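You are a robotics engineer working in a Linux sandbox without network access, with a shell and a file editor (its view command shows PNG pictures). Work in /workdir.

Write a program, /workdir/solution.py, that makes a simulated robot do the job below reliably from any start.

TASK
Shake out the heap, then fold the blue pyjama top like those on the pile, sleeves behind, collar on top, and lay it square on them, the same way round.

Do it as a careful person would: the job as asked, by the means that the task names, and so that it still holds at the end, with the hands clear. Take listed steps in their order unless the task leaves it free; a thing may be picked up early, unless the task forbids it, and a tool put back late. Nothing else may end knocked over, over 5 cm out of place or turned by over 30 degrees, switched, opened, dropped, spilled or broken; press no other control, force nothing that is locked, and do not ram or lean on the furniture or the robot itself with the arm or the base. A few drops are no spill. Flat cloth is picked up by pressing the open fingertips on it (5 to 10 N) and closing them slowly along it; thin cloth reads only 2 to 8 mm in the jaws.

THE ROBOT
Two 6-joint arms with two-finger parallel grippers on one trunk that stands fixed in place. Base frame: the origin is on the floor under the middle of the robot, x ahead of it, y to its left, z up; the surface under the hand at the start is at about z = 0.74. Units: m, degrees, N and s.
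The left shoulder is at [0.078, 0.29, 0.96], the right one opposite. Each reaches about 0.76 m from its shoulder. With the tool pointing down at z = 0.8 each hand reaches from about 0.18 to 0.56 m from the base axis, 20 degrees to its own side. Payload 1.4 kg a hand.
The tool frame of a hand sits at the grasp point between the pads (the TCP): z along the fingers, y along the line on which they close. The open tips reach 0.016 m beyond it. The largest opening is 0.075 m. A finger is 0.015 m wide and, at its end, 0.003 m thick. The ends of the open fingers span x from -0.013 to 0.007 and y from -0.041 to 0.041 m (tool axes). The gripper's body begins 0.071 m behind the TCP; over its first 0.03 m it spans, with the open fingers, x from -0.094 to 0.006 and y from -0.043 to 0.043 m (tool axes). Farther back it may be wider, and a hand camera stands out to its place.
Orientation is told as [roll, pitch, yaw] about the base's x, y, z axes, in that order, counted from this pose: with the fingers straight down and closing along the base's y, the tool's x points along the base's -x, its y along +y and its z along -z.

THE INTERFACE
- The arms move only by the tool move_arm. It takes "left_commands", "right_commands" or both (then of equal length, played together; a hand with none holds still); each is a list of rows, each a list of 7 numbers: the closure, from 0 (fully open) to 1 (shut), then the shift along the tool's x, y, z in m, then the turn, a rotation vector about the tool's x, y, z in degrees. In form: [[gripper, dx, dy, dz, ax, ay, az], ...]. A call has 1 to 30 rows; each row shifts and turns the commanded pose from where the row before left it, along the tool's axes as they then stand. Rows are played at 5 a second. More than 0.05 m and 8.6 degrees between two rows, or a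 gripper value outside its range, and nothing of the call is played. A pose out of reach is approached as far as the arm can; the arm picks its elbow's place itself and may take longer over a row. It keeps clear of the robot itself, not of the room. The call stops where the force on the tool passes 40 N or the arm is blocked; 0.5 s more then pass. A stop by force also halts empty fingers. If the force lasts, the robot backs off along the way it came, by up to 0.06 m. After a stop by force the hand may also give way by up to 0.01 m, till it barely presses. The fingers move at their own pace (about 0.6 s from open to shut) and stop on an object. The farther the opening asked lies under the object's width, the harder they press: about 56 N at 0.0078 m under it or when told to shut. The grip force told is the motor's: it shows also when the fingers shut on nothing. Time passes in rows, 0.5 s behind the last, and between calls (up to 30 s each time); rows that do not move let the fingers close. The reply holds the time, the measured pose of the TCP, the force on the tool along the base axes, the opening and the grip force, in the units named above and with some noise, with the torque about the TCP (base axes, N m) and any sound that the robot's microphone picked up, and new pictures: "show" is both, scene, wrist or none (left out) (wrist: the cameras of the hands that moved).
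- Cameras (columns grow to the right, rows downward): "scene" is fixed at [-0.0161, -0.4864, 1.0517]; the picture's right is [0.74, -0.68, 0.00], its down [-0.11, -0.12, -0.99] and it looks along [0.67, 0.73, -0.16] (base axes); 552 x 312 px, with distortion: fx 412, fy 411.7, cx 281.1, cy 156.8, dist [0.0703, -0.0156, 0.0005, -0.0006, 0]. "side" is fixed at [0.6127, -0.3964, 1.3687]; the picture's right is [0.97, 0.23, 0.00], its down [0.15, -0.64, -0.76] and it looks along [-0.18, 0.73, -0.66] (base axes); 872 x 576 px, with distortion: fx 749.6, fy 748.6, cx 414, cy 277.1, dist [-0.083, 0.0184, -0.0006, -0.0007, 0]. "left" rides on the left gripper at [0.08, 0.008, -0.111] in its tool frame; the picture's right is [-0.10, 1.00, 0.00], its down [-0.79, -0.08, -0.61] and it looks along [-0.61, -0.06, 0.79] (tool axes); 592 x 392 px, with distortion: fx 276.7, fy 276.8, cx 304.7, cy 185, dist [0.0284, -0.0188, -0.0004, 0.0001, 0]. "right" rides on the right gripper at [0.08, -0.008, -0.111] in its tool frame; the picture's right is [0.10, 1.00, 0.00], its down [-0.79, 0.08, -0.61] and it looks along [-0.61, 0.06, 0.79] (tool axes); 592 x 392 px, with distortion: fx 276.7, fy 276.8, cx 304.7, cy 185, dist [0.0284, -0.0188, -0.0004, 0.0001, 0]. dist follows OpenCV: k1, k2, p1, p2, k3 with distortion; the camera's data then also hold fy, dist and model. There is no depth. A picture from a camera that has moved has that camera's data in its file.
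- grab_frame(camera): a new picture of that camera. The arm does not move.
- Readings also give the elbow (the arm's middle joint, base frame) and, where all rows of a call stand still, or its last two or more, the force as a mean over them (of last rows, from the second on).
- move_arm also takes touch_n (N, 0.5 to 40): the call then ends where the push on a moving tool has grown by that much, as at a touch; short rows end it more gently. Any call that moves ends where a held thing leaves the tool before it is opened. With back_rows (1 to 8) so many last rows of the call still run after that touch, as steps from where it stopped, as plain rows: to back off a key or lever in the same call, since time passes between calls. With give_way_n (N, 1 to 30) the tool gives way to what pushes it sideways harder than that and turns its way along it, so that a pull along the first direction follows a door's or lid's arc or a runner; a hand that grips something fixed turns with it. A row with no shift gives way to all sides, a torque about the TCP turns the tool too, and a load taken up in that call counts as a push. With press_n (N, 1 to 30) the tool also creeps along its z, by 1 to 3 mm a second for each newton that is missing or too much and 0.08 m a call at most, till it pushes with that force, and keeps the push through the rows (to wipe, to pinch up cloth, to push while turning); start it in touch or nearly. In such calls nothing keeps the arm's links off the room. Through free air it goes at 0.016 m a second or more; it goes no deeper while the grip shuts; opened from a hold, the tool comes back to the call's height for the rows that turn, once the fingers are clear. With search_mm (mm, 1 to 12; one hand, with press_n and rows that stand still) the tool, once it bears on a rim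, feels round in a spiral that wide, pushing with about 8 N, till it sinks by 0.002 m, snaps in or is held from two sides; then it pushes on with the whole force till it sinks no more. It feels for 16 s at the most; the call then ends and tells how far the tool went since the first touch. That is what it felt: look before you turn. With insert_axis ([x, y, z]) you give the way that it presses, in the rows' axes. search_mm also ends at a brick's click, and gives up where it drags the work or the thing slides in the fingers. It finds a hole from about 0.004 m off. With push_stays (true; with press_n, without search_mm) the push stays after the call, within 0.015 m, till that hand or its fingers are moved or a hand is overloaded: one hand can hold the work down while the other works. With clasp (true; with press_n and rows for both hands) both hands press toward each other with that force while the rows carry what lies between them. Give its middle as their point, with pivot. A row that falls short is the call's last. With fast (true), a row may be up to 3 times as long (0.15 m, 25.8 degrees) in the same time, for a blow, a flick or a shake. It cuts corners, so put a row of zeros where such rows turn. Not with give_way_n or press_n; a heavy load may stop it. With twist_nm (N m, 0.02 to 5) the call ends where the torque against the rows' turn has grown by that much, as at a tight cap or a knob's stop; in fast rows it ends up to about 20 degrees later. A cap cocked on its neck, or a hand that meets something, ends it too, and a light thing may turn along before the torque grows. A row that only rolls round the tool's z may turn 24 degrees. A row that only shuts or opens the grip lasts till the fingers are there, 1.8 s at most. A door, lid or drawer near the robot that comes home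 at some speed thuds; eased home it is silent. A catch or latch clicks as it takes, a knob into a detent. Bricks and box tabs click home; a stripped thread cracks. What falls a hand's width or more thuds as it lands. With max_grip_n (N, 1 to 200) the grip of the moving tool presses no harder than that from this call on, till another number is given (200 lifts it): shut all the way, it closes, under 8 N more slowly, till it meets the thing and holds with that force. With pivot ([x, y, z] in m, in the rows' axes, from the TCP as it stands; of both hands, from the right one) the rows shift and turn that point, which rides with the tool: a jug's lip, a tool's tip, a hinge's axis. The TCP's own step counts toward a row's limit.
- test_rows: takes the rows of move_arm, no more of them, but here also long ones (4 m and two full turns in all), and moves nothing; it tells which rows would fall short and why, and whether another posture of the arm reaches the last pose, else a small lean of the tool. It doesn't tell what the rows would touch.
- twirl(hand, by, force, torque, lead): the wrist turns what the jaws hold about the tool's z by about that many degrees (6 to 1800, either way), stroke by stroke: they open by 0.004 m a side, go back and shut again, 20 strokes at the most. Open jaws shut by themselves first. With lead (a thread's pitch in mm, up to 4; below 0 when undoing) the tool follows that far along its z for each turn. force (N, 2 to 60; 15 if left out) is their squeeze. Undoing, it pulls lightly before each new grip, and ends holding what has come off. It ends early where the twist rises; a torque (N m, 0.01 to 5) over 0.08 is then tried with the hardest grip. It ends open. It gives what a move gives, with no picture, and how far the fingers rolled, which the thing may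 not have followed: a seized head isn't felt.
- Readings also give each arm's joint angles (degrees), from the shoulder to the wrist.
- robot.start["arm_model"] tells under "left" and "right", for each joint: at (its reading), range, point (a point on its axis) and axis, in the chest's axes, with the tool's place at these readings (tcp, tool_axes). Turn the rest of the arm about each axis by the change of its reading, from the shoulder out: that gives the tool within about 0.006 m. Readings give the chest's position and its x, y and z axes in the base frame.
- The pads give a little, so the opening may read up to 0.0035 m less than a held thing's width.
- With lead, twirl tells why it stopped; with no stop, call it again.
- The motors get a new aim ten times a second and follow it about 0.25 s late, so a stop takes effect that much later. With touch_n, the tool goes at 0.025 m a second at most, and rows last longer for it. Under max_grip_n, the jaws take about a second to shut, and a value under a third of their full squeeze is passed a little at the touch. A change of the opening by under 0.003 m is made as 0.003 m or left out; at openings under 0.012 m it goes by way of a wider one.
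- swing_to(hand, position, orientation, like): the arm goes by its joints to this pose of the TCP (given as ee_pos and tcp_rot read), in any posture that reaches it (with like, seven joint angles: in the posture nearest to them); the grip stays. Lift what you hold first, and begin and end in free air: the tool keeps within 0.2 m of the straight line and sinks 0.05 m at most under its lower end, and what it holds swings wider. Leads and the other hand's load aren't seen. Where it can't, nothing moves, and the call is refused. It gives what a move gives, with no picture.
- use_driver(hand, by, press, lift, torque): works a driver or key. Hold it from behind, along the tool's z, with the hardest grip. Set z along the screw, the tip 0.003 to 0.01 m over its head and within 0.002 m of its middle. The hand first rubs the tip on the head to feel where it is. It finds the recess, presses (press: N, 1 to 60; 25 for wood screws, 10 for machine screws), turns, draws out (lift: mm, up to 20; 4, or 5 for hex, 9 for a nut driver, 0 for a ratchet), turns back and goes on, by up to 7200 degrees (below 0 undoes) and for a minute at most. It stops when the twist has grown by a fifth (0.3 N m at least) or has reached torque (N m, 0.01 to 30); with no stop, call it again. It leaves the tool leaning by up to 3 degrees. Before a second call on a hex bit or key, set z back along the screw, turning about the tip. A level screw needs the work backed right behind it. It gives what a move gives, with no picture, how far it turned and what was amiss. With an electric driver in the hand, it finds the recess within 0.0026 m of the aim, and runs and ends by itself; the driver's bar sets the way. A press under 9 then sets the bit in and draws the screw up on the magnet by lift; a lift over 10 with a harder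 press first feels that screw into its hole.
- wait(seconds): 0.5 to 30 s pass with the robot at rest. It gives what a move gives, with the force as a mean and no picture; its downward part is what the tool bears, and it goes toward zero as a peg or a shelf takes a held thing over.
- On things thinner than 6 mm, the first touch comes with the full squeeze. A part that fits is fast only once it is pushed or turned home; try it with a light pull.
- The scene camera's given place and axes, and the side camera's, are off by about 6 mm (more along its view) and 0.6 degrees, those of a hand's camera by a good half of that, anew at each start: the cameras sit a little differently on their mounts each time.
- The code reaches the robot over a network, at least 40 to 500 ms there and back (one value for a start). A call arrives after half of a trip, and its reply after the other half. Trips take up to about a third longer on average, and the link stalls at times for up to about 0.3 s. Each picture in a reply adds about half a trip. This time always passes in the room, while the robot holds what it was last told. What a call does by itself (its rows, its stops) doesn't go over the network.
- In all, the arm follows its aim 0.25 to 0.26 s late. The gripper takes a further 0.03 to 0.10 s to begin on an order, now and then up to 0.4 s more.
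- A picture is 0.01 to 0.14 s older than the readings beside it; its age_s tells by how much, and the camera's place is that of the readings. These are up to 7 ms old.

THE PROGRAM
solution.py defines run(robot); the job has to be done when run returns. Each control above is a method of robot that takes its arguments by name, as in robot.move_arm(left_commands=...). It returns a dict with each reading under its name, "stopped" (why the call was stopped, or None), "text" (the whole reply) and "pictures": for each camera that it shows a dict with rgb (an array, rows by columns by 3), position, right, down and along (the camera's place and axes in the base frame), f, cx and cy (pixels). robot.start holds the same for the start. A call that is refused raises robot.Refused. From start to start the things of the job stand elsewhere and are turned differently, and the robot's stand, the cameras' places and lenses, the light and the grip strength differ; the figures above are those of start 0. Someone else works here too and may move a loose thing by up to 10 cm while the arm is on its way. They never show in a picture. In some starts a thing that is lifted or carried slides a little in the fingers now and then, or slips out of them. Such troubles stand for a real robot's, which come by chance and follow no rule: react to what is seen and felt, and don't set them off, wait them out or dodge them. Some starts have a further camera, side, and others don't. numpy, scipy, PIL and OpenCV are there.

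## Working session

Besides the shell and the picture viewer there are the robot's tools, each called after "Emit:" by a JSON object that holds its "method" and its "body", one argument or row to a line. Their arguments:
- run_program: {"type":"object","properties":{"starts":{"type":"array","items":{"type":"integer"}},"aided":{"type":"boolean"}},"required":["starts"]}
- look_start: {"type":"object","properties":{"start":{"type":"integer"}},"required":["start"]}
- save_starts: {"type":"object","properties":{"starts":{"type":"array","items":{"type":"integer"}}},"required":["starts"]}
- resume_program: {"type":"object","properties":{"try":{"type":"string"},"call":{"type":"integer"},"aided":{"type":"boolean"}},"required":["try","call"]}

Start 0 reads:
time_s: 0.0
left_ee_pos: [0.3009, 0.1455, 1.0189]
left_tcp_rot: [-0.7, -0.2, -0.6]
left_wrist_force: [0.7, 0.5, -0.3]
left_wrist_torque: [-0.02, 0.05, 0.03]
left_grip_width: 0.0749
left_grasp_force: 0.1
left_joint angles: [28.3, 11.7, 0.0, 82.8, 85.1, 89.5, 27.7]
left_elbow: [0.1251, 0.2651, 1.219]
right_ee_pos: [0.2622, -0.0758, 1.008]
right_tcp_rot: [0.6, 0.0, 0.5]
right_wrist_force: [-0.7, -0.7, 0.1]
right_wrist_torque: [0.02, -0.02, 0.01]
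right_grip_width: 0.0749
right_grasp_force: 0.2
right_joint angles: [42.2, 13.5, 0.0, 83.1, 83.0, 89.6, 41.7]
right_elbow: [0.12, -0.2449, 1.2169]
chest position: [-0.0, -0.0, 0.96]
chest axes: [[1.0, -0.0004, 0.0], [0.0004, 1.0, 0.0], [0.0, 0.0, 1.0]]
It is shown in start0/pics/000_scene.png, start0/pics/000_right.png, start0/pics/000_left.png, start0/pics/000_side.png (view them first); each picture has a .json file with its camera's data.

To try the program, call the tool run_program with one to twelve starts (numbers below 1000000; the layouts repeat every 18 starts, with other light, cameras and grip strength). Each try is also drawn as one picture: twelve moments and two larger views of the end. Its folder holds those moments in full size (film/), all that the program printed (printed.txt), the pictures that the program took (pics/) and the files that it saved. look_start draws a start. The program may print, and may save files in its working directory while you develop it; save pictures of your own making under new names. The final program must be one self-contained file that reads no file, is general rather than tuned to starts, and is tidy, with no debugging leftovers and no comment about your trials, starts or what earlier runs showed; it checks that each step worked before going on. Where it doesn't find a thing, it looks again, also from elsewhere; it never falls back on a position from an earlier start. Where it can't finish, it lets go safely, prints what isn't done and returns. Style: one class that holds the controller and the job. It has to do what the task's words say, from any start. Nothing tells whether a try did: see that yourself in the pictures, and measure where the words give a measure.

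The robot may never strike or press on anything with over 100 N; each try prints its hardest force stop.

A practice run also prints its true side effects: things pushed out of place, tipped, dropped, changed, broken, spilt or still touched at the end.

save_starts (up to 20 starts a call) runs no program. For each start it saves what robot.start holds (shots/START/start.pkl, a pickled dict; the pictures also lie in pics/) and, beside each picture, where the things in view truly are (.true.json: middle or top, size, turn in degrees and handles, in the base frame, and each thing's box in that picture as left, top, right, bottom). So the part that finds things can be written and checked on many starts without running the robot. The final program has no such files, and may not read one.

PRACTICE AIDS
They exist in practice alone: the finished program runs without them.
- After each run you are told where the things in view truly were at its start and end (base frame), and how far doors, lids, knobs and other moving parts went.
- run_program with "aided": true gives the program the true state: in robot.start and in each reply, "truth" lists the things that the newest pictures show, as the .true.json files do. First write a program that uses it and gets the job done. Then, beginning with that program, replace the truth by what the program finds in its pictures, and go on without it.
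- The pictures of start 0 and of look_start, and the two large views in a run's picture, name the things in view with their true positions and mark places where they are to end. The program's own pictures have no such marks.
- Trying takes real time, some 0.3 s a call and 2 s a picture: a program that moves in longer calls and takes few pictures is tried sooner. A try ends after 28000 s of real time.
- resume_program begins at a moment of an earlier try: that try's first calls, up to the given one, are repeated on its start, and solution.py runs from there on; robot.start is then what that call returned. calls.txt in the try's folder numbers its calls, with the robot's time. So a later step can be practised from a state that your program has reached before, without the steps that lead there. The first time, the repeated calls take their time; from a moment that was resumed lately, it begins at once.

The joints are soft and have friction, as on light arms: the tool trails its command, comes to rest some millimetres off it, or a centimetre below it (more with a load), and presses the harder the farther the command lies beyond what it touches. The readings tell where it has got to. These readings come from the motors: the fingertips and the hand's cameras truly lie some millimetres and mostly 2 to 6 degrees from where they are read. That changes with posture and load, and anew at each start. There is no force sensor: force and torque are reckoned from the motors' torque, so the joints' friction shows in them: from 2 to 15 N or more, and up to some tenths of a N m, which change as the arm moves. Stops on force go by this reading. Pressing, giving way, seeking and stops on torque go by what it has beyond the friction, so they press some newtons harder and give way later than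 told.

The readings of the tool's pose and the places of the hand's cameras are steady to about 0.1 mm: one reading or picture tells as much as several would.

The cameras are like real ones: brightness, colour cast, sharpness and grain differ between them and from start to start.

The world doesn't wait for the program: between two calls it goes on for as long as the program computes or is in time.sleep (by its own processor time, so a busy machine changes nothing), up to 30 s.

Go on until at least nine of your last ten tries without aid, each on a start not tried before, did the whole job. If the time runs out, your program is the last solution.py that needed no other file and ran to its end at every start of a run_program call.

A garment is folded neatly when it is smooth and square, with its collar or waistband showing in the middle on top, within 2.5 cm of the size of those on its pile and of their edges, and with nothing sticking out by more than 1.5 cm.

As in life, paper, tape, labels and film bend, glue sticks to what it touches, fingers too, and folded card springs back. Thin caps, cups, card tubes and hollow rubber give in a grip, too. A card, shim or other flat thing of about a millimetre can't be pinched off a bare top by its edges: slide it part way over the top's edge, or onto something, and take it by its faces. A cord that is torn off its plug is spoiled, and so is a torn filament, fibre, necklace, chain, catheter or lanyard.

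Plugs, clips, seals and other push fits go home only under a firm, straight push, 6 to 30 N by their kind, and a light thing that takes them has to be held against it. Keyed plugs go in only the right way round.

```bash
cd /workdir; ls -laR . | head -50; for f in start0/pics/*.json; do echo $f; cat $f; echo; done; nproc; free -g; python3 -V
```

```text
.:
total 16
drwxr-xr-x  4 agent agent 4096 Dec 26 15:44 .
drwxr-xr-x 22 root  root  4096 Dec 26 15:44 ..
drwxr-xr-x  2 agent agent 4096 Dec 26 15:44 pics
drwxr-xr-x  3 agent agent 4096 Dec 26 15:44 start0

./pics:
total 8
drwxr-xr-x 2 agent agent 4096 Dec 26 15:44 .
drwxr-xr-x 4 agent agent 4096 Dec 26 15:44 ..

./start0:
total 12
drwxr-xr-x 3 agent agent 4096 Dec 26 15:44 .
drwxr-xr-x 4 agent agent 4096 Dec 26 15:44 ..
drwxr-xr-x 2 agent agent 4096 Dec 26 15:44 pics

./start0/pics:
total 1240
drwxr-xr-x 2 agent agent   4096 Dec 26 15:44 .
drwxr-xr-x 3 agent agent   4096 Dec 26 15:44 ..
-rw-r--r-- 1 agent agent    278 Jan  1  1970 000_left.json
-rw-r--r-- 1 agent agent 280496 Jan  1  1970 000_left.png
-rw-r--r-- 1 agent agent    278 Jan  1  1970 000_right.json
-rw-r--r-- 1 agent agent 236720 Jan  1  1970 000_right.png
-rw-r--r-- 1 agent agent    278 Jan  1  1970 000_scene.json
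-rw-r--r-- 1 agent agent 173697 Jan  1  1970 000_scene.png
-rw-r--r-- 1 agent agent    276 Jan  1  1970 000_side.json
-rw-r--r-- 1 agent agent 546125 Jan  1  1970 000_side.png
start0/pics/000_left.json
{"position": [0.2222, 0.1556, 1.1298], "right": [0.1075, 0.9941, -0.0113], "down": [0.7845, -0.0779, 0.6152], "along": [0.6107, -0.075, -0.7882], "f": 276.7, "cx": 304.7, "cy": 185.0, "fy": 276.8, "dist": [0.0284, -0.0188, -0.0004, 0.0001, 0], "model": "radial", "age_s": 0.048}
start0/pics/000_right.json
{"position": [0.1822, -0.0868, 1.1182], "right": [-0.1058, 0.9943, 0.0102], "down": [0.7859, 0.0773, 0.6135], "along": [0.6093, 0.0729, -0.7896], "f": 276.7, "cx": 304.7, "cy": 185.0, "fy": 276.8, "dist": [0.0284, -0.0188, -0.0004, 0.0001, 0], "model": "radial", "age_s": 0.041}
start0/pics/000_scene.json
{"position": [-0.0161, -0.4864, 1.0517], "right": [0.7366, -0.6763, 0.0], "down": [-0.1085, -0.1182, -0.987], "along": [0.6676, 0.7271, -0.1604], "f": 412.0, "cx": 281.1, "cy": 156.8, "fy": 411.7, "dist": [0.0703, -0.0156, 0.0005, -0.0006, 0], "model": "radial", "age_s": 0.077}
start0/pics/000_side.json
{"position": [0.6127, -0.3964, 1.3687], "right": [0.9722, 0.2343, 0.0], "down": [0.1535, -0.6369, -0.7556], "along": [-0.177, 0.7345, -0.6551], "f": 749.6, "cx": 414.0, "cy": 277.1, "fy": 748.6, "dist": [-0.083, 0.0184, -0.0006, -0.0007, 0], "model": "radial", "age_s": 0.081}
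2
               total        used        free      shared  buff/cache   available
Mem:               3           0           3           0           0           3
Swap:              0           0           0
Python 3.13.15
```

View /workdir/start0/pics/000_scene.png

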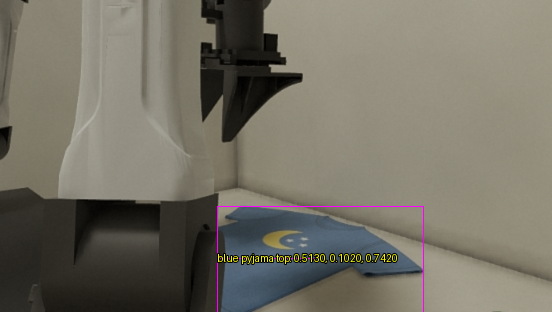

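View /workdir/start0/pics/000_side.png

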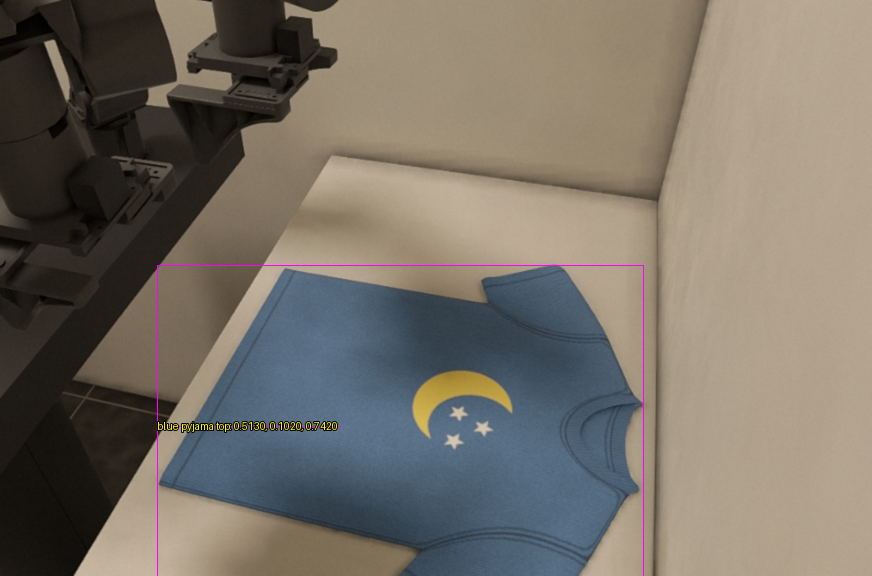

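View /workdir/start0/pics/000_left.png

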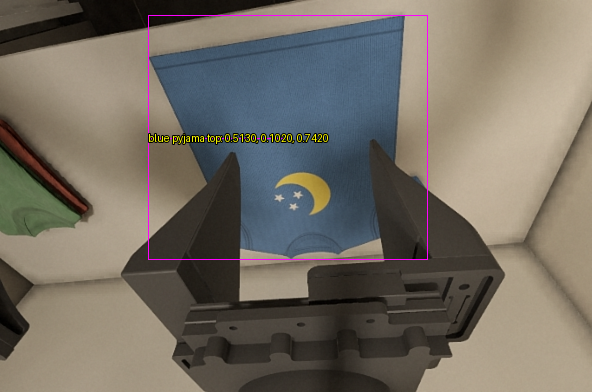

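View /workdir/start0/pics/000_right.png

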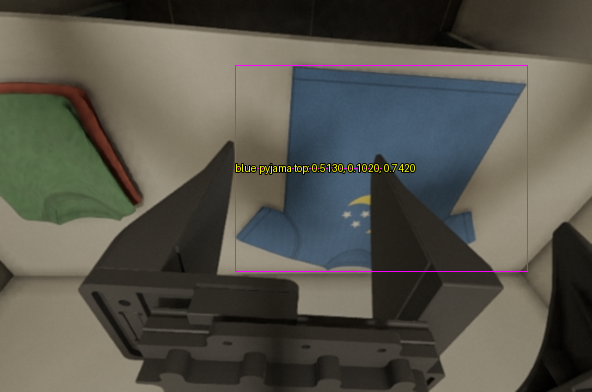

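Emit:
{"method": "save_starts", "body": {
  "starts": [0,1,2,3,4,5,6,7,8,9,10,11,12,13,14,15,16,17]
}}

```text
shots/0: start.pkl, pics/000_scene.true.json, pics/000_right.true.json, pics/000_left.true.json, pics/000_side.true.json
shots/1: start.pkl, pics/000_scene.true.json, pics/000_right.true.json, pics/000_left.true.json, pics/000_side.true.json
shots/2: start.pkl, pics/000_scene.true.json, pics/000_right.true.json, pics/000_left.true.json, pics/000_side.true.json
shots/3: start.pkl, pics/000_scene.true.json, pics/000_right.true.json, pics/000_left.true.json, pics/000_side.true.json
shots/4: start.pkl, pics/000_scene.true.json, pics/000_right.true.json, pics/000_left.true.json, pics/000_side.true.json
shots/5: start.pkl, pics/000_scene.true.json, pics/000_right.true.json, pics/000_left.true.json, pics/000_side.true.json
shots/6: start.pkl, pics/000_scene.true.json, pics/000_right.true.json, pics/000_left.true.json, pics/000_side.true.json
shots/7: start.pkl, pics/000_scene.true.json, pics/000_right.true.json, pics/000_left.true.json, pics/000_side.true.json
shots/8: start.pkl, pics/000_scene.true.json, pics/000_right.true.json, pics/000_left.true.json, pics/000_side.true.json
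shots/9: start.pkl, pics/000_scene.true.json, pics/000_right.true.json, pics/000_left.true.json, pics/000_side.true.json
shots/10: start.pkl, pics/000_scene.true.json, pics/000_right.true.json, pics/000_left.true.json, pics/000_side.true.json
shots/11: start.pkl, pics/000_scene.true.json, pics/000_right.true.json, pics/000_left.true.json, pics/000_side.true.json
shots/12: start.pkl, pics/000_scene.true.json, pics/000_right.true.json, pics/000_left.true.json, pics/000_side.true.json
shots/13: start.pkl, pics/000_scene.true.json, pics/000_right.true.json, pics/000_left.true.json, pics/000_side.true.json
shots/14: start.pkl, pics/000_scene.true.json, pics/000_right.true.json, pics/000_left.true.json, pics/000_side.true.json
shots/15: start.pkl, pics/000_scene.true.json, pics/000_right.true.json, pics/000_left.true.json, pics/000_side.true.json
shots/16: start.pkl, pics/000_scene.true.json, pics/000_right.true.json, pics/000_left.true.json, pics/000_side.true.json
shots/17: start.pkl, pics/000_scene.true.json, pics/000_right.true.json, pics/000_left.true.json, pics/000_side.true.json
```

Emit:
{"method": "look_start", "body": {
  "start": 1
}}

```text
time_s: 0.0
left_ee_pos: [0.2958, 0.1576, 0.9969]
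left_tcp_rot: [-0.2, -0.4, -0.6]
left_wrist_force: [-1.5, -0.6, -1.2]
left_wrist_torque: [-0.02, -0.01, -0.01]
left_grip_width: 0.0749
left_grasp_force: 0.0
left_joint angles: [27.0, 8.8, 0.0, 91.2, 79.5, 90.0, 26.5]
left_elbow: [0.1141, 0.2729, 1.221]
right_ee_pos: [0.319, -0.1015, 0.9761]
right_tcp_rot: [0.6, -0.2, 0.5]
right_wrist_force: [0.1, -0.2, 0.6]
right_wrist_torque: [0.02, 0.02, 0.0]
right_grip_width: 0.0749
right_grasp_force: 0.0
right_joint angles: [33.2, 19.5, 0.0, 82.5, 77.5, 89.6, 32.6]
right_elbow: [0.1499, -0.241, 1.209]
chest position: [-0.0003, -0.0001, 0.9602]
chest axes: [[1.0, -0.0004, 0.0], [0.0004, 1.0, 0.0], [0.0, 0.0, 1.0]]
pictures: runs/002_start1/pics/000_scene.png, runs/002_start1/pics/000_right.png, runs/002_start1/pics/000_left.png, runs/002_start1/pics/000_side.png
```

```bash
cd /workdir; ls shots/0 shots/0/pics; for s in 0 1 2 3; do for f in shots/$s/pics/*.true.json; do echo $f; cat $f; echo; done; done; python3 -c "
import pickle,pprint
d=pickle.load(open('shots/0/start.pkl','rb'))
for k,v in d.items():
    if k=='pictures':
        for c,p in v.items(): print(c,{a:(b if a!='rgb' else b.shape) for a,b in p.items()})
    else: print(k); pprint.pprint(v,width=200)
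"; pip list 2>/dev/null
```

```text
shots/0:
pics
start.pkl

shots/0/pics:
000_left.json
000_left.png
000_left.true.json
000_right.json
000_right.png
000_right.true.json
000_scene.json
000_scene.png
000_scene.true.json
000_side.json
000_side.png
000_side.true.json
shots/0/pics/000_left.true.json
{"time_s": 0.0, "things": [{"name": "blue pyjama top", "centre": [0.513, 0.102, 0.742], "corners": [[0.28, -0.063, 0.742], [0.626, -0.151, 0.743], [0.63, 0.353, 0.743], [0.283, 0.27, 0.742]], "top_z": 0.748, "own_corners": [[0.283, 0.27, 0.742], [0.28, -0.063, 0.742], [0.626, -0.151, 0.743], [0.63, 0.353, 0.743]], "lies_open": 1.0, "neck": [0.716, 0.1, 0.742], "box": [148, 15, 427, 259]}]}
shots/0/pics/000_right.true.json
{"time_s": 0.0, "things": [{"name": "blue pyjama top", "centre": [0.513, 0.102, 0.742], "corners": [[0.28, -0.063, 0.742], [0.626, -0.151, 0.743], [0.63, 0.353, 0.743], [0.283, 0.27, 0.742]], "top_z": 0.748, "own_corners": [[0.283, 0.27, 0.742], [0.28, -0.063, 0.742], [0.626, -0.151, 0.743], [0.63, 0.353, 0.743]], "lies_open": 1.0, "neck": [0.716, 0.1, 0.742], "box": [235, 65, 527, 271]}]}
shots/0/pics/000_scene.true.json
{"time_s": 0.0, "things": [{"name": "blue pyjama top", "centre": [0.513, 0.102, 0.742], "corners": [[0.28, -0.063, 0.742], [0.626, -0.151, 0.743], [0.63, 0.353, 0.743], [0.283, 0.27, 0.742]], "top_z": 0.748, "own_corners": [[0.283, 0.27, 0.742], [0.28, -0.063, 0.742], [0.626, -0.151, 0.743], [0.63, 0.353, 0.743]], "lies_open": 1.0, "neck": [0.716, 0.1, 0.742], "box": [217, 206, 423, 315]}]}
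shots/0/pics/000_side.true.json
{"time_s": 0.0, "things": [{"name": "blue pyjama top", "centre": [0.513, 0.102, 0.742], "corners": [[0.28, -0.063, 0.742], [0.626, -0.151, 0.743], [0.63, 0.353, 0.743], [0.283, 0.27, 0.742]], "top_z": 0.748, "own_corners": [[0.283, 0.27, 0.742], [0.28, -0.063, 0.742], [0.626, -0.151, 0.743], [0.63, 0.353, 0.743]], "lies_open": 1.0, "neck": [0.716, 0.1, 0.742], "box": [157, 265, 643, 589]}]}
shots/1/pics/000_left.true.json
{"time_s": 0.0, "things": [{"name": "blue pyjama top", "centre": [0.414, -0.014, 0.742], "corners": [[0.191, -0.191, 0.742], [0.541, -0.26, 0.743], [0.516, 0.244, 0.742], [0.175, 0.141, 0.742]], "top_z": 0.748, "own_corners": [[0.175, 0.141, 0.742], [0.191, -0.191, 0.742], [0.541, -0.26, 0.743], [0.516, 0.244, 0.742]], "lies_open": 1.0, "neck": [0.617, -0.004, 0.742], "box": [-14, -28, 374, 240]}, {"name": "folded green pyjama top", "centre": [0.366, -0.41, 0.771], "size": [0.189, 0.229, 0.021], "yaw": -111.0, "tilt": 0, "foot_top_z": [0.761, 0.782], "box": [-15, 189, 5, 225]}, {"name": "folded red pyjama top", "centre": [0.364, -0.403, 0.75], "size": [0.189, 0.229, 0.021], "yaw": -114.0, "tilt": 0, "foot_top_z": [0.738, 0.762], "box": [-14, 153, 15, 214]}]}
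shots/1/pics/000_right.true.json
{"time_s": 0.0, "things": [{"name": "blue pyjama top", "centre": [0.414, -0.014, 0.742], "corners": [[0.191, -0.191, 0.742], [0.541, -0.26, 0.743], [0.516, 0.244, 0.742], [0.175, 0.141, 0.742]], "top_z": 0.748, "own_corners": [[0.175, 0.141, 0.742], [0.191, -0.191, 0.742], [0.541, -0.26, 0.743], [0.516, 0.244, 0.742]], "lies_open": 1.0, "neck": [0.617, -0.004, 0.742], "box": [193, -28, 549, 251]}, {"name": "folded green pyjama top", "centre": [0.366, -0.41, 0.771], "size": [0.189, 0.229, 0.021], "yaw": -111.0, "tilt": 0, "foot_top_z": [0.761, 0.782], "box": [-15, -28, 114, 181]}, {"name": "folded red pyjama top", "centre": [0.364, -0.403, 0.75], "size": [0.189, 0.229, 0.021], "yaw": -114.0, "tilt": 0, "foot_top_z": [0.738, 0.762], "box": [-1, -28, 134, 172]}]}
shots/1/pics/000_scene.true.json
{"time_s": 0.0, "things": [{"name": "blue pyjama top", "centre": [0.414, -0.014, 0.742], "corners": [[0.191, -0.191, 0.742], [0.541, -0.26, 0.743], [0.516, 0.244, 0.742], [0.175, 0.141, 0.742]], "top_z": 0.748, "own_corners": [[0.175, 0.141, 0.742], [0.191, -0.191, 0.742], [0.541, -0.26, 0.743], [0.516, 0.244, 0.742]], "lies_open": 1.0, "neck": [0.617, -0.004, 0.742], "box": [195, 50, 386, 286]}, {"name": "folded green pyjama top", "centre": [0.366, -0.41, 0.771], "size": [0.189, 0.229, 0.021], "yaw": -111.0, "tilt": 0, "foot_top_z": [0.761, 0.782], "box": [430, 195, 564, 284]}, {"name": "folded red pyjama top", "centre": [0.364, -0.403, 0.75], "size": [0.189, 0.229, 0.021], "yaw": -114.0, "tilt": 0, "foot_top_z": [0.738, 0.762], "box": [421, 240, 446, 293]}]}
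shots/1/pics/000_side.true.json
{"time_s": 0.0, "things": [{"name": "blue pyjama top", "centre": [0.414, -0.014, 0.742], "corners": [[0.191, -0.191, 0.742], [0.541, -0.26, 0.743], [0.516, 0.244, 0.742], [0.175, 0.141, 0.742]], "top_z": 0.748, "own_corners": [[0.175, 0.141, 0.742], [0.191, -0.191, 0.742], [0.541, -0.26, 0.743], [0.516, 0.244, 0.742]], "lies_open": 1.0, "neck": [0.617, -0.004, 0.742], "box": [254, 306, 819, 590]}, {"name": "folded green pyjama top", "centre": [0.366, -0.41, 0.771], "size": [0.189, 0.229, 0.021], "yaw": -111.0, "tilt": 0, "foot_top_z": [0.761, 0.782]}, {"name": "folded red pyjama top", "centre": [0.364, -0.403, 0.75], "size": [0.189, 0.229, 0.021], "yaw": -114.0, "tilt": 0, "foot_top_z": [0.738, 0.762]}]}
shots/2/pics/000_left.true.json
{"time_s": 0.0, "things": [{"name": "blue pyjama top", "centre": [0.463, 0.007, 0.742], "corners": [[0.568, -0.25, 0.743], [0.588, 0.254, 0.743], [0.238, 0.182, 0.742], [0.225, -0.151, 0.742]], "top_z": 0.748, "own_corners": [[0.238, 0.182, 0.742], [0.225, -0.151, 0.742], [0.568, -0.25, 0.743], [0.588, 0.254, 0.743]], "lies_open": 1.0, "neck": [0.666, -0.001, 0.742], "box": [-14, -28, 361, 262]}, {"name": "folded green pyjama top", "centre": [0.511, -0.429, 0.771], "size": [0.189, 0.229, 0.021], "yaw": -82.0, "tilt": 0, "foot_top_z": [0.761, 0.782], "box": [-14, 250, -6, 269]}, {"name": "folded red pyjama top", "centre": [0.511, -0.42, 0.75], "size": [0.189, 0.229, 0.021], "yaw": -84.0, "tilt": 0, "foot_top_z": [0.738, 0.762], "box": [-14, 230, 4, 258]}]}
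shots/2/pics/000_right.true.json
{"time_s": 0.0, "things": [{"name": "blue pyjama top", "centre": [0.463, 0.007, 0.742], "corners": [[0.568, -0.25, 0.743], [0.588, 0.254, 0.743], [0.238, 0.182, 0.742], [0.225, -0.151, 0.742]], "top_z": 0.748, "own_corners": [[0.238, 0.182, 0.742], [0.225, -0.151, 0.742], [0.568, -0.25, 0.743], [0.588, 0.254, 0.743]], "lies_open": 1.0, "neck": [0.666, -0.001, 0.742], "box": [235, -28, 594, 251]}, {"name": "folded green pyjama top", "centre": [0.511, -0.429, 0.771], "size": [0.189, 0.229, 0.021], "yaw": -82.0, "tilt": 0, "foot_top_z": [0.761, 0.782], "box": [-14, 126, 166, 242]}, {"name": "folded red pyjama top", "centre": [0.511, -0.42, 0.75], "size": [0.189, 0.229, 0.021], "yaw": -84.0, "tilt": 0, "foot_top_z": [0.738, 0.762], "box": [-2, 114, 173, 216]}]}
shots/2/pics/000_scene.true.json
{"time_s": 0.0, "things": [{"name": "blue pyjama top", "centre": [0.463, 0.007, 0.742], "corners": [[0.568, -0.25, 0.743], [0.588, 0.254, 0.743], [0.238, 0.182, 0.742], [0.225, -0.151, 0.742]], "top_z": 0.748, "own_corners": [[0.238, 0.182, 0.742], [0.225, -0.151, 0.742], [0.568, -0.25, 0.743], [0.588, 0.254, 0.743]], "lies_open": 1.0, "neck": [0.666, -0.001, 0.742], "box": [218, 197, 545, 318]}, {"name": "folded green pyjama top", "centre": [0.511, -0.429, 0.771], "size": [0.189, 0.229, 0.021], "yaw": -82.0, "tilt": 0, "foot_top_z": [0.761, 0.782]}, {"name": "folded red pyjama top", "centre": [0.511, -0.42, 0.75], "size": [0.189, 0.229, 0.021], "yaw": -84.0, "tilt": 0, "foot_top_z": [0.738, 0.762]}]}
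shots/2/pics/000_side.true.json
{"time_s": 0.0, "things": [{"name": "blue pyjama top", "centre": [0.463, 0.007, 0.742], "corners": [[0.568, -0.25, 0.743], [0.588, 0.254, 0.743], [0.238, 0.182, 0.742], [0.225, -0.151, 0.742]], "top_z": 0.748, "own_corners": [[0.238, 0.182, 0.742], [0.225, -0.151, 0.742], [0.568, -0.25, 0.743], [0.588, 0.254, 0.743]], "lies_open": 1.0, "neck": [0.666, -0.001, 0.742], "box": [223, 240, 754, 590]}, {"name": "folded green pyjama top", "centre": [0.511, -0.429, 0.771], "size": [0.189, 0.229, 0.021], "yaw": -82.0, "tilt": 0, "foot_top_z": [0.761, 0.782]}, {"name": "folded red pyjama top", "centre": [0.511, -0.42, 0.75], "size": [0.189, 0.229, 0.021], "yaw": -84.0, "tilt": 0, "foot_top_z": [0.738, 0.762]}]}
shots/3/pics/000_left.true.json
{"time_s": 0.0, "things": [{"name": "blue pyjama top", "centre": [0.418, 0.044, 0.742], "corners": [[0.182, -0.117, 0.742], [0.526, -0.212, 0.743], [0.539, 0.293, 0.743], [0.191, 0.216, 0.742]], "top_z": 0.748, "own_corners": [[0.191, 0.216, 0.742], [0.182, -0.117, 0.742], [0.526, -0.212, 0.743], [0.539, 0.293, 0.743]], "lies_open": 1.0, "neck": [0.621, 0.038, 0.742], "box": [-14, -28, 369, 233]}, {"name": "folded green pyjama top", "centre": [0.365, -0.395, 0.771], "size": [0.189, 0.229, 0.021], "yaw": -97.0, "tilt": 0, "foot_top_z": [0.761, 0.782]}, {"name": "folded red pyjama top", "centre": [0.363, -0.398, 0.75], "size": [0.189, 0.229, 0.021], "yaw": -100.0, "tilt": 0, "foot_top_z": [0.738, 0.762]}]}
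shots/3/pics/000_right.true.json
{"time_s": 0.0, "things": [{"name": "blue pyjama top", "centre": [0.418, 0.044, 0.742], "corners": [[0.182, -0.117, 0.742], [0.526, -0.212, 0.743], [0.539, 0.293, 0.743], [0.191, 0.216, 0.742]], "top_z": 0.748, "own_corners": [[0.191, 0.216, 0.742], [0.182, -0.117, 0.742], [0.526, -0.212, 0.743], [0.539, 0.293, 0.743]], "lies_open": 1.0, "neck": [0.621, 0.038, 0.742], "box": [235, -28, 624, 256]}, {"name": "folded green pyjama top", "centre": [0.365, -0.395, 0.771], "size": [0.189, 0.229, 0.021], "yaw": -97.0, "tilt": 0, "foot_top_z": [0.761, 0.782], "box": [-15, -28, 153, 182]}, {"name": "folded red pyjama top", "centre": [0.363, -0.398, 0.75], "size": [0.189, 0.229, 0.021], "yaw": -100.0, "tilt": 0, "foot_top_z": [0.738, 0.762], "box": [29, -28, 160, 168]}]}
shots/3/pics/000_scene.true.json
{"time_s": 0.0, "things": [{"name": "blue pyjama top", "centre": [0.418, 0.044, 0.742], "corners": [[0.182, -0.117, 0.742], [0.526, -0.212, 0.743], [0.539, 0.293, 0.743], [0.191, 0.216, 0.742]], "top_z": 0.748, "own_corners": [[0.191, 0.216, 0.742], [0.182, -0.117, 0.742], [0.526, -0.212, 0.743], [0.539, 0.293, 0.743]], "lies_open": 1.0, "neck": [0.621, 0.038, 0.742], "box": [154, 44, 381, 282]}, {"name": "folded green pyjama top", "centre": [0.365, -0.395, 0.771], "size": [0.189, 0.229, 0.021], "yaw": -97.0, "tilt": 0, "foot_top_z": [0.761, 0.782], "box": [398, 37, 509, 118]}, {"name": "folded red pyjama top", "centre": [0.363, -0.398, 0.75], "size": [0.189, 0.229, 0.021], "yaw": -100.0, "tilt": 0, "foot_top_z": [0.738, 0.762], "box": [410, 81, 501, 122]}]}
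shots/3/pics/000_side.true.json
{"time_s": 0.0, "things": [{"name": "blue pyjama top", "centre": [0.418, 0.044, 0.742], "corners": [[0.182, -0.117, 0.742], [0.526, -0.212, 0.743], [0.539, 0.293, 0.743], [0.191, 0.216, 0.742]], "top_z": 0.748, "own_corners": [[0.191, 0.216, 0.742], [0.182, -0.117, 0.742], [0.526, -0.212, 0.743], [0.539, 0.293, 0.743]], "lies_open": 1.0, "neck": [0.621, 0.038, 0.742], "box": [265, 305, 795, 590]}, {"name": "folded green pyjama top", "centre": [0.365, -0.395, 0.771], "size": [0.189, 0.229, 0.021], "yaw": -97.0, "tilt": 0, "foot_top_z": [0.761, 0.782]}, {"name": "folded red pyjama top", "centre": [0.363, -0.398, 0.75], "size": [0.189, 0.229, 0.021], "yaw": -100.0, "tilt": 0, "foot_top_z": [0.738, 0.762]}]}
stopped
None
text
('time_s: 0.0\n'
 'left_ee_pos: [0.3009, 0.1455, 1.0189]\n'
 'left_tcp_rot: [-0.7, -0.2, -0.6]\n'
 'left_wrist_force: [0.7, 0.5, -0.3]\n'
 'left_wrist_torque: [-0.02, 0.05, 0.03]\n'
 'left_grip_width: 0.0749\n'
 'left_grasp_force: 0.1\n'
 'left_joint angles: [28.3, 11.7, 0.0, 82.8, 85.1, 89.5, 27.7]\n'
 'left_elbow: [0.1251, 0.2651, 1.219]\n'
 'right_ee_pos: [0.2622, -0.0758, 1.008]\n'
 'right_tcp_rot: [0.6, 0.0, 0.5]\n'
 'right_wrist_force: [-0.7, -0.7, 0.1]\n'
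 'right_wrist_torque: [0.02, -0.02, 0.01]\n'
 'right_grip_width: 0.0749\n'
 'right_grasp_force: 0.2\n'
 'right_joint angles: [42.2, 13.5, 0.0, 83.1, 83.0, 89.6, 41.7]\n'
 'right_elbow: [0.12, -0.2449, 1.2169]\n'
 'chest position: [-0.0, -0.0, 0.96]\n'
 'chest axes: [[1.0, -0.0004, 0.0], [0.0004, 1.0, 0.0], [0.0, 0.0, 1.0]]')
time_s
0.0
left_ee_pos
[0.3009, 0.1455, 1.0189]
left_tcp_rot
[-0.7, -0.2, -0.6]
left_wrist_force
[0.7, 0.5, -0.3]
left_wrist_torque
[-0.02, 0.05, 0.03]
left_grip_width
0.0749
left_grasp_force
0.1
left_joint angles
[28.3, 11.7, 0.0, 82.8, 85.1, 89.5, 27.7]
left_elbow
[0.1251, 0.2651, 1.219]
right_ee_pos
[0.2622, -0.0758, 1.008]
right_tcp_rot
[0.6, 0.0, 0.5]
right_wrist_force
[-0.7, -0.7, 0.1]
right_wrist_torque
[0.02, -0.02, 0.01]
right_grip_width
0.0749
right_grasp_force
0.2
right_joint angles
[42.2, 13.5, 0.0, 83.1, 83.0, 89.6, 41.7]
right_elbow
[0.12, -0.2449, 1.2169]
chest position
[-0.0, -0.0, 0.96]
chest axes
[[1.0, -0.0004, 0.0], [0.0004, 1.0, 0.0], [0.0, 0.0, 1.0]]
scene {'position': array([-0.0161, -0.4864,  1.0517]), 'right': array([ 0.7366, -0.6763,  0.    ]), 'down': array([-0.1085, -0.1182, -0.987 ]), 'along': array([ 0.6676,  0.7271, -0.1604]), 'f': 412.0, 'cx': 281.1, 'cy': 156.8, 'fy': 411.7, 'dist': array([ 0.0703, -0.0156,  0.0005, -0.0006,  0.    ]), 'model': 'radial', 'age_s': 0.077, 'rgb': (312, 552, 3)}
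right {'position': array([ 0.1822, -0.0868,  1.1182]), 'right': array([-0.1058,  0.9943,  0.0102]), 'down': array([0.7859, 0.0773, 0.6135]), 'along': array([ 0.6093,  0.0729, -0.7896]), 'f': 276.7, 'cx': 304.7, 'cy': 185.0, 'fy': 276.8, 'dist': array([ 0.0284, -0.0188, -0.0004,  0.0001,  0.    ]), 'model': 'radial', 'age_s': 0.041, 'rgb': (392, 592, 3)}
left {'position': array([0.2222, 0.1556, 1.1298]), 'right': array([ 0.1075,  0.9941, -0.0113]), 'down': array([ 0.7845, -0.0779,  0.6152]), 'along': array([ 0.6107, -0.075 , -0.7882]), 'f': 276.7, 'cx': 304.7, 'cy': 185.0, 'fy': 276.8, 'dist': array([ 0.0284, -0.0188, -0.0004,  0.0001,  0.    ]), 'model': 'radial', 'age_s': 0.048, 'rgb': (392, 592, 3)}
side {'position': array([ 0.6127, -0.3964,  1.3687]), 'right': array([0.9722, 0.2343, 0.    ]), 'down': array([ 0.1535, -0.6369, -0.7556]), 'along': array([-0.177 ,  0.7345, -0.6551]), 'f': 749.6, 'cx': 414.0, 'cy': 277.1, 'fy': 748.6, 'dist': array([-0.083 ,  0.0184, -0.0006, -0.0007,  0.    ]), 'model': 'radial', 'age_s': 0.081, 'rgb': (576, 872, 3)}
arm_model
{'left': {'at': [28.29, 11.69, 0.0, 82.76, 85.09, 89.5, 27.72],
          'axis': [[0.0, 0.0, -1.0], [0.474, 0.8805, 0.0], [0.0, 0.0, 0.0], [0.474, 0.8805, 0.0], [0.474, 0.8805, 0.0], [0.8805, -0.474, 0.008], [-0.0029, 0.0114, 0.9999]],
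          'point': [[0.06, 0.3, -0.0409], [0.0776, 0.2905, 0.0], [0.0776, 0.2905, 0.0], [0.1247, 0.2651, 0.2585], [0.3439, 0.1472, 0.2993], [0.3792, 0.1282, 0.2256], [0.3445, 0.1465, 0.19]],
          'range': [[-148.0, 173.0], [-88.0, 118.0], [0.0, 0.0], [2.0, 175.0], [-88.0, 88.0], [2.0, 178.0], [-118.0, 118.0]],
          'slides': [False, False, False, False, False, False, False],
          'tcp': [0.3009, 0.1454, 0.0589],
          'tool_axes': [[-0.9999, 0.01, -0.003], [0.01, 0.9999, -0.0114], [0.0029, -0.0114, -0.9999]]},
 'right': {'at': [42.18, 13.45, 0.0, 83.11, 83.01, 89.58, 41.68],
           'axis': [[0.0, 0.0, 1.0], [-0.6714, 0.7411, 0.0], [0.0, 0.0, 0.0], [-0.6714, 0.7411, 0.0], [-0.6714, 0.7411, 0.0], [-0.741, -0.6714, -0.0075], [0.0006, 0.0105, -0.9999]],
           'point': [[0.06, -0.3, -0.0409], [0.0748, -0.2866, 0.0], [0.0748, -0.2866, 0.0], [0.1203, -0.2453, 0.2568], [0.3058, -0.0773, 0.2884], [0.3355, -0.0504, 0.2147], [0.3062, -0.0766, 0.1791]],
           'range': [[-148.0, 173.0], [-88.0, 118.0], [0.0, 0.0], [2.0, 175.0], [-88.0, 88.0], [2.0, 178.0], [-118.0, 118.0]],
           'slides': [False, False, False, False, False, False, False],
           'tcp': [0.2623, -0.0756, 0.0481],
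           'tool_axes': [[-1.0, -0.0087, -0.0007], [-0.0087, 0.9999, 0.0105], [0.0006, 0.0105, -0.9999]]}}
```

```bash
cd /workdir; mkdir -p tmp tools; cat > tools/mont.py <<'E'
import sys,cv2,numpy as np
def mont(files,out,cols=3,w=592,labels=None):
    ims=[]
    for i,f in enumerate(files):
        im=cv2.imread(f) if isinstance(f,str) else f
        if im is None: im=np.zeros((392,592,3),np.uint8)
        h=int(im.shape[0]*w/im.shape[1]); im=cv2.resize(im,(w,h),interpolation=cv2.INTER_AREA)
        lab=labels[i] if labels else (f.split('/')[-3]+'/'+f.split('/')[-1] if isinstance(f,str) and f.count('/')>=2 else str(i))
        cv2.putText(im,lab,(4,14),0,0.45,(0,255,255),1)
        ims.append(im)
    H=max(i.shape[0] for i in ims)
    ims=[cv2.copyMakeBorder(i,0,H-i.shape[0],0,0,0) for i in ims]
    while len(ims)%cols: ims.append(np.zeros_like(ims[0]))
    cv2.imwrite(out,np.vstack([np.hstack(ims[i:i+cols]) for i in range(0,len(ims),cols)]))
if __name__=='__main__':
    mont(sys.argv[4:],sys.argv[1],int(sys.argv[2]),int(sys.argv[3]))
E
python3 tools/mont.py tmp/a.png 4 440 $(for s in $(seq 0 17); do echo shots/$s/pics/000_side.png; done); python3 tools/mont.py tmp/b.png 4 440 $(for s in $(seq 0 17); do echo shots/$s/pics/000_right.png; done)
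```

```text
(no output)
```

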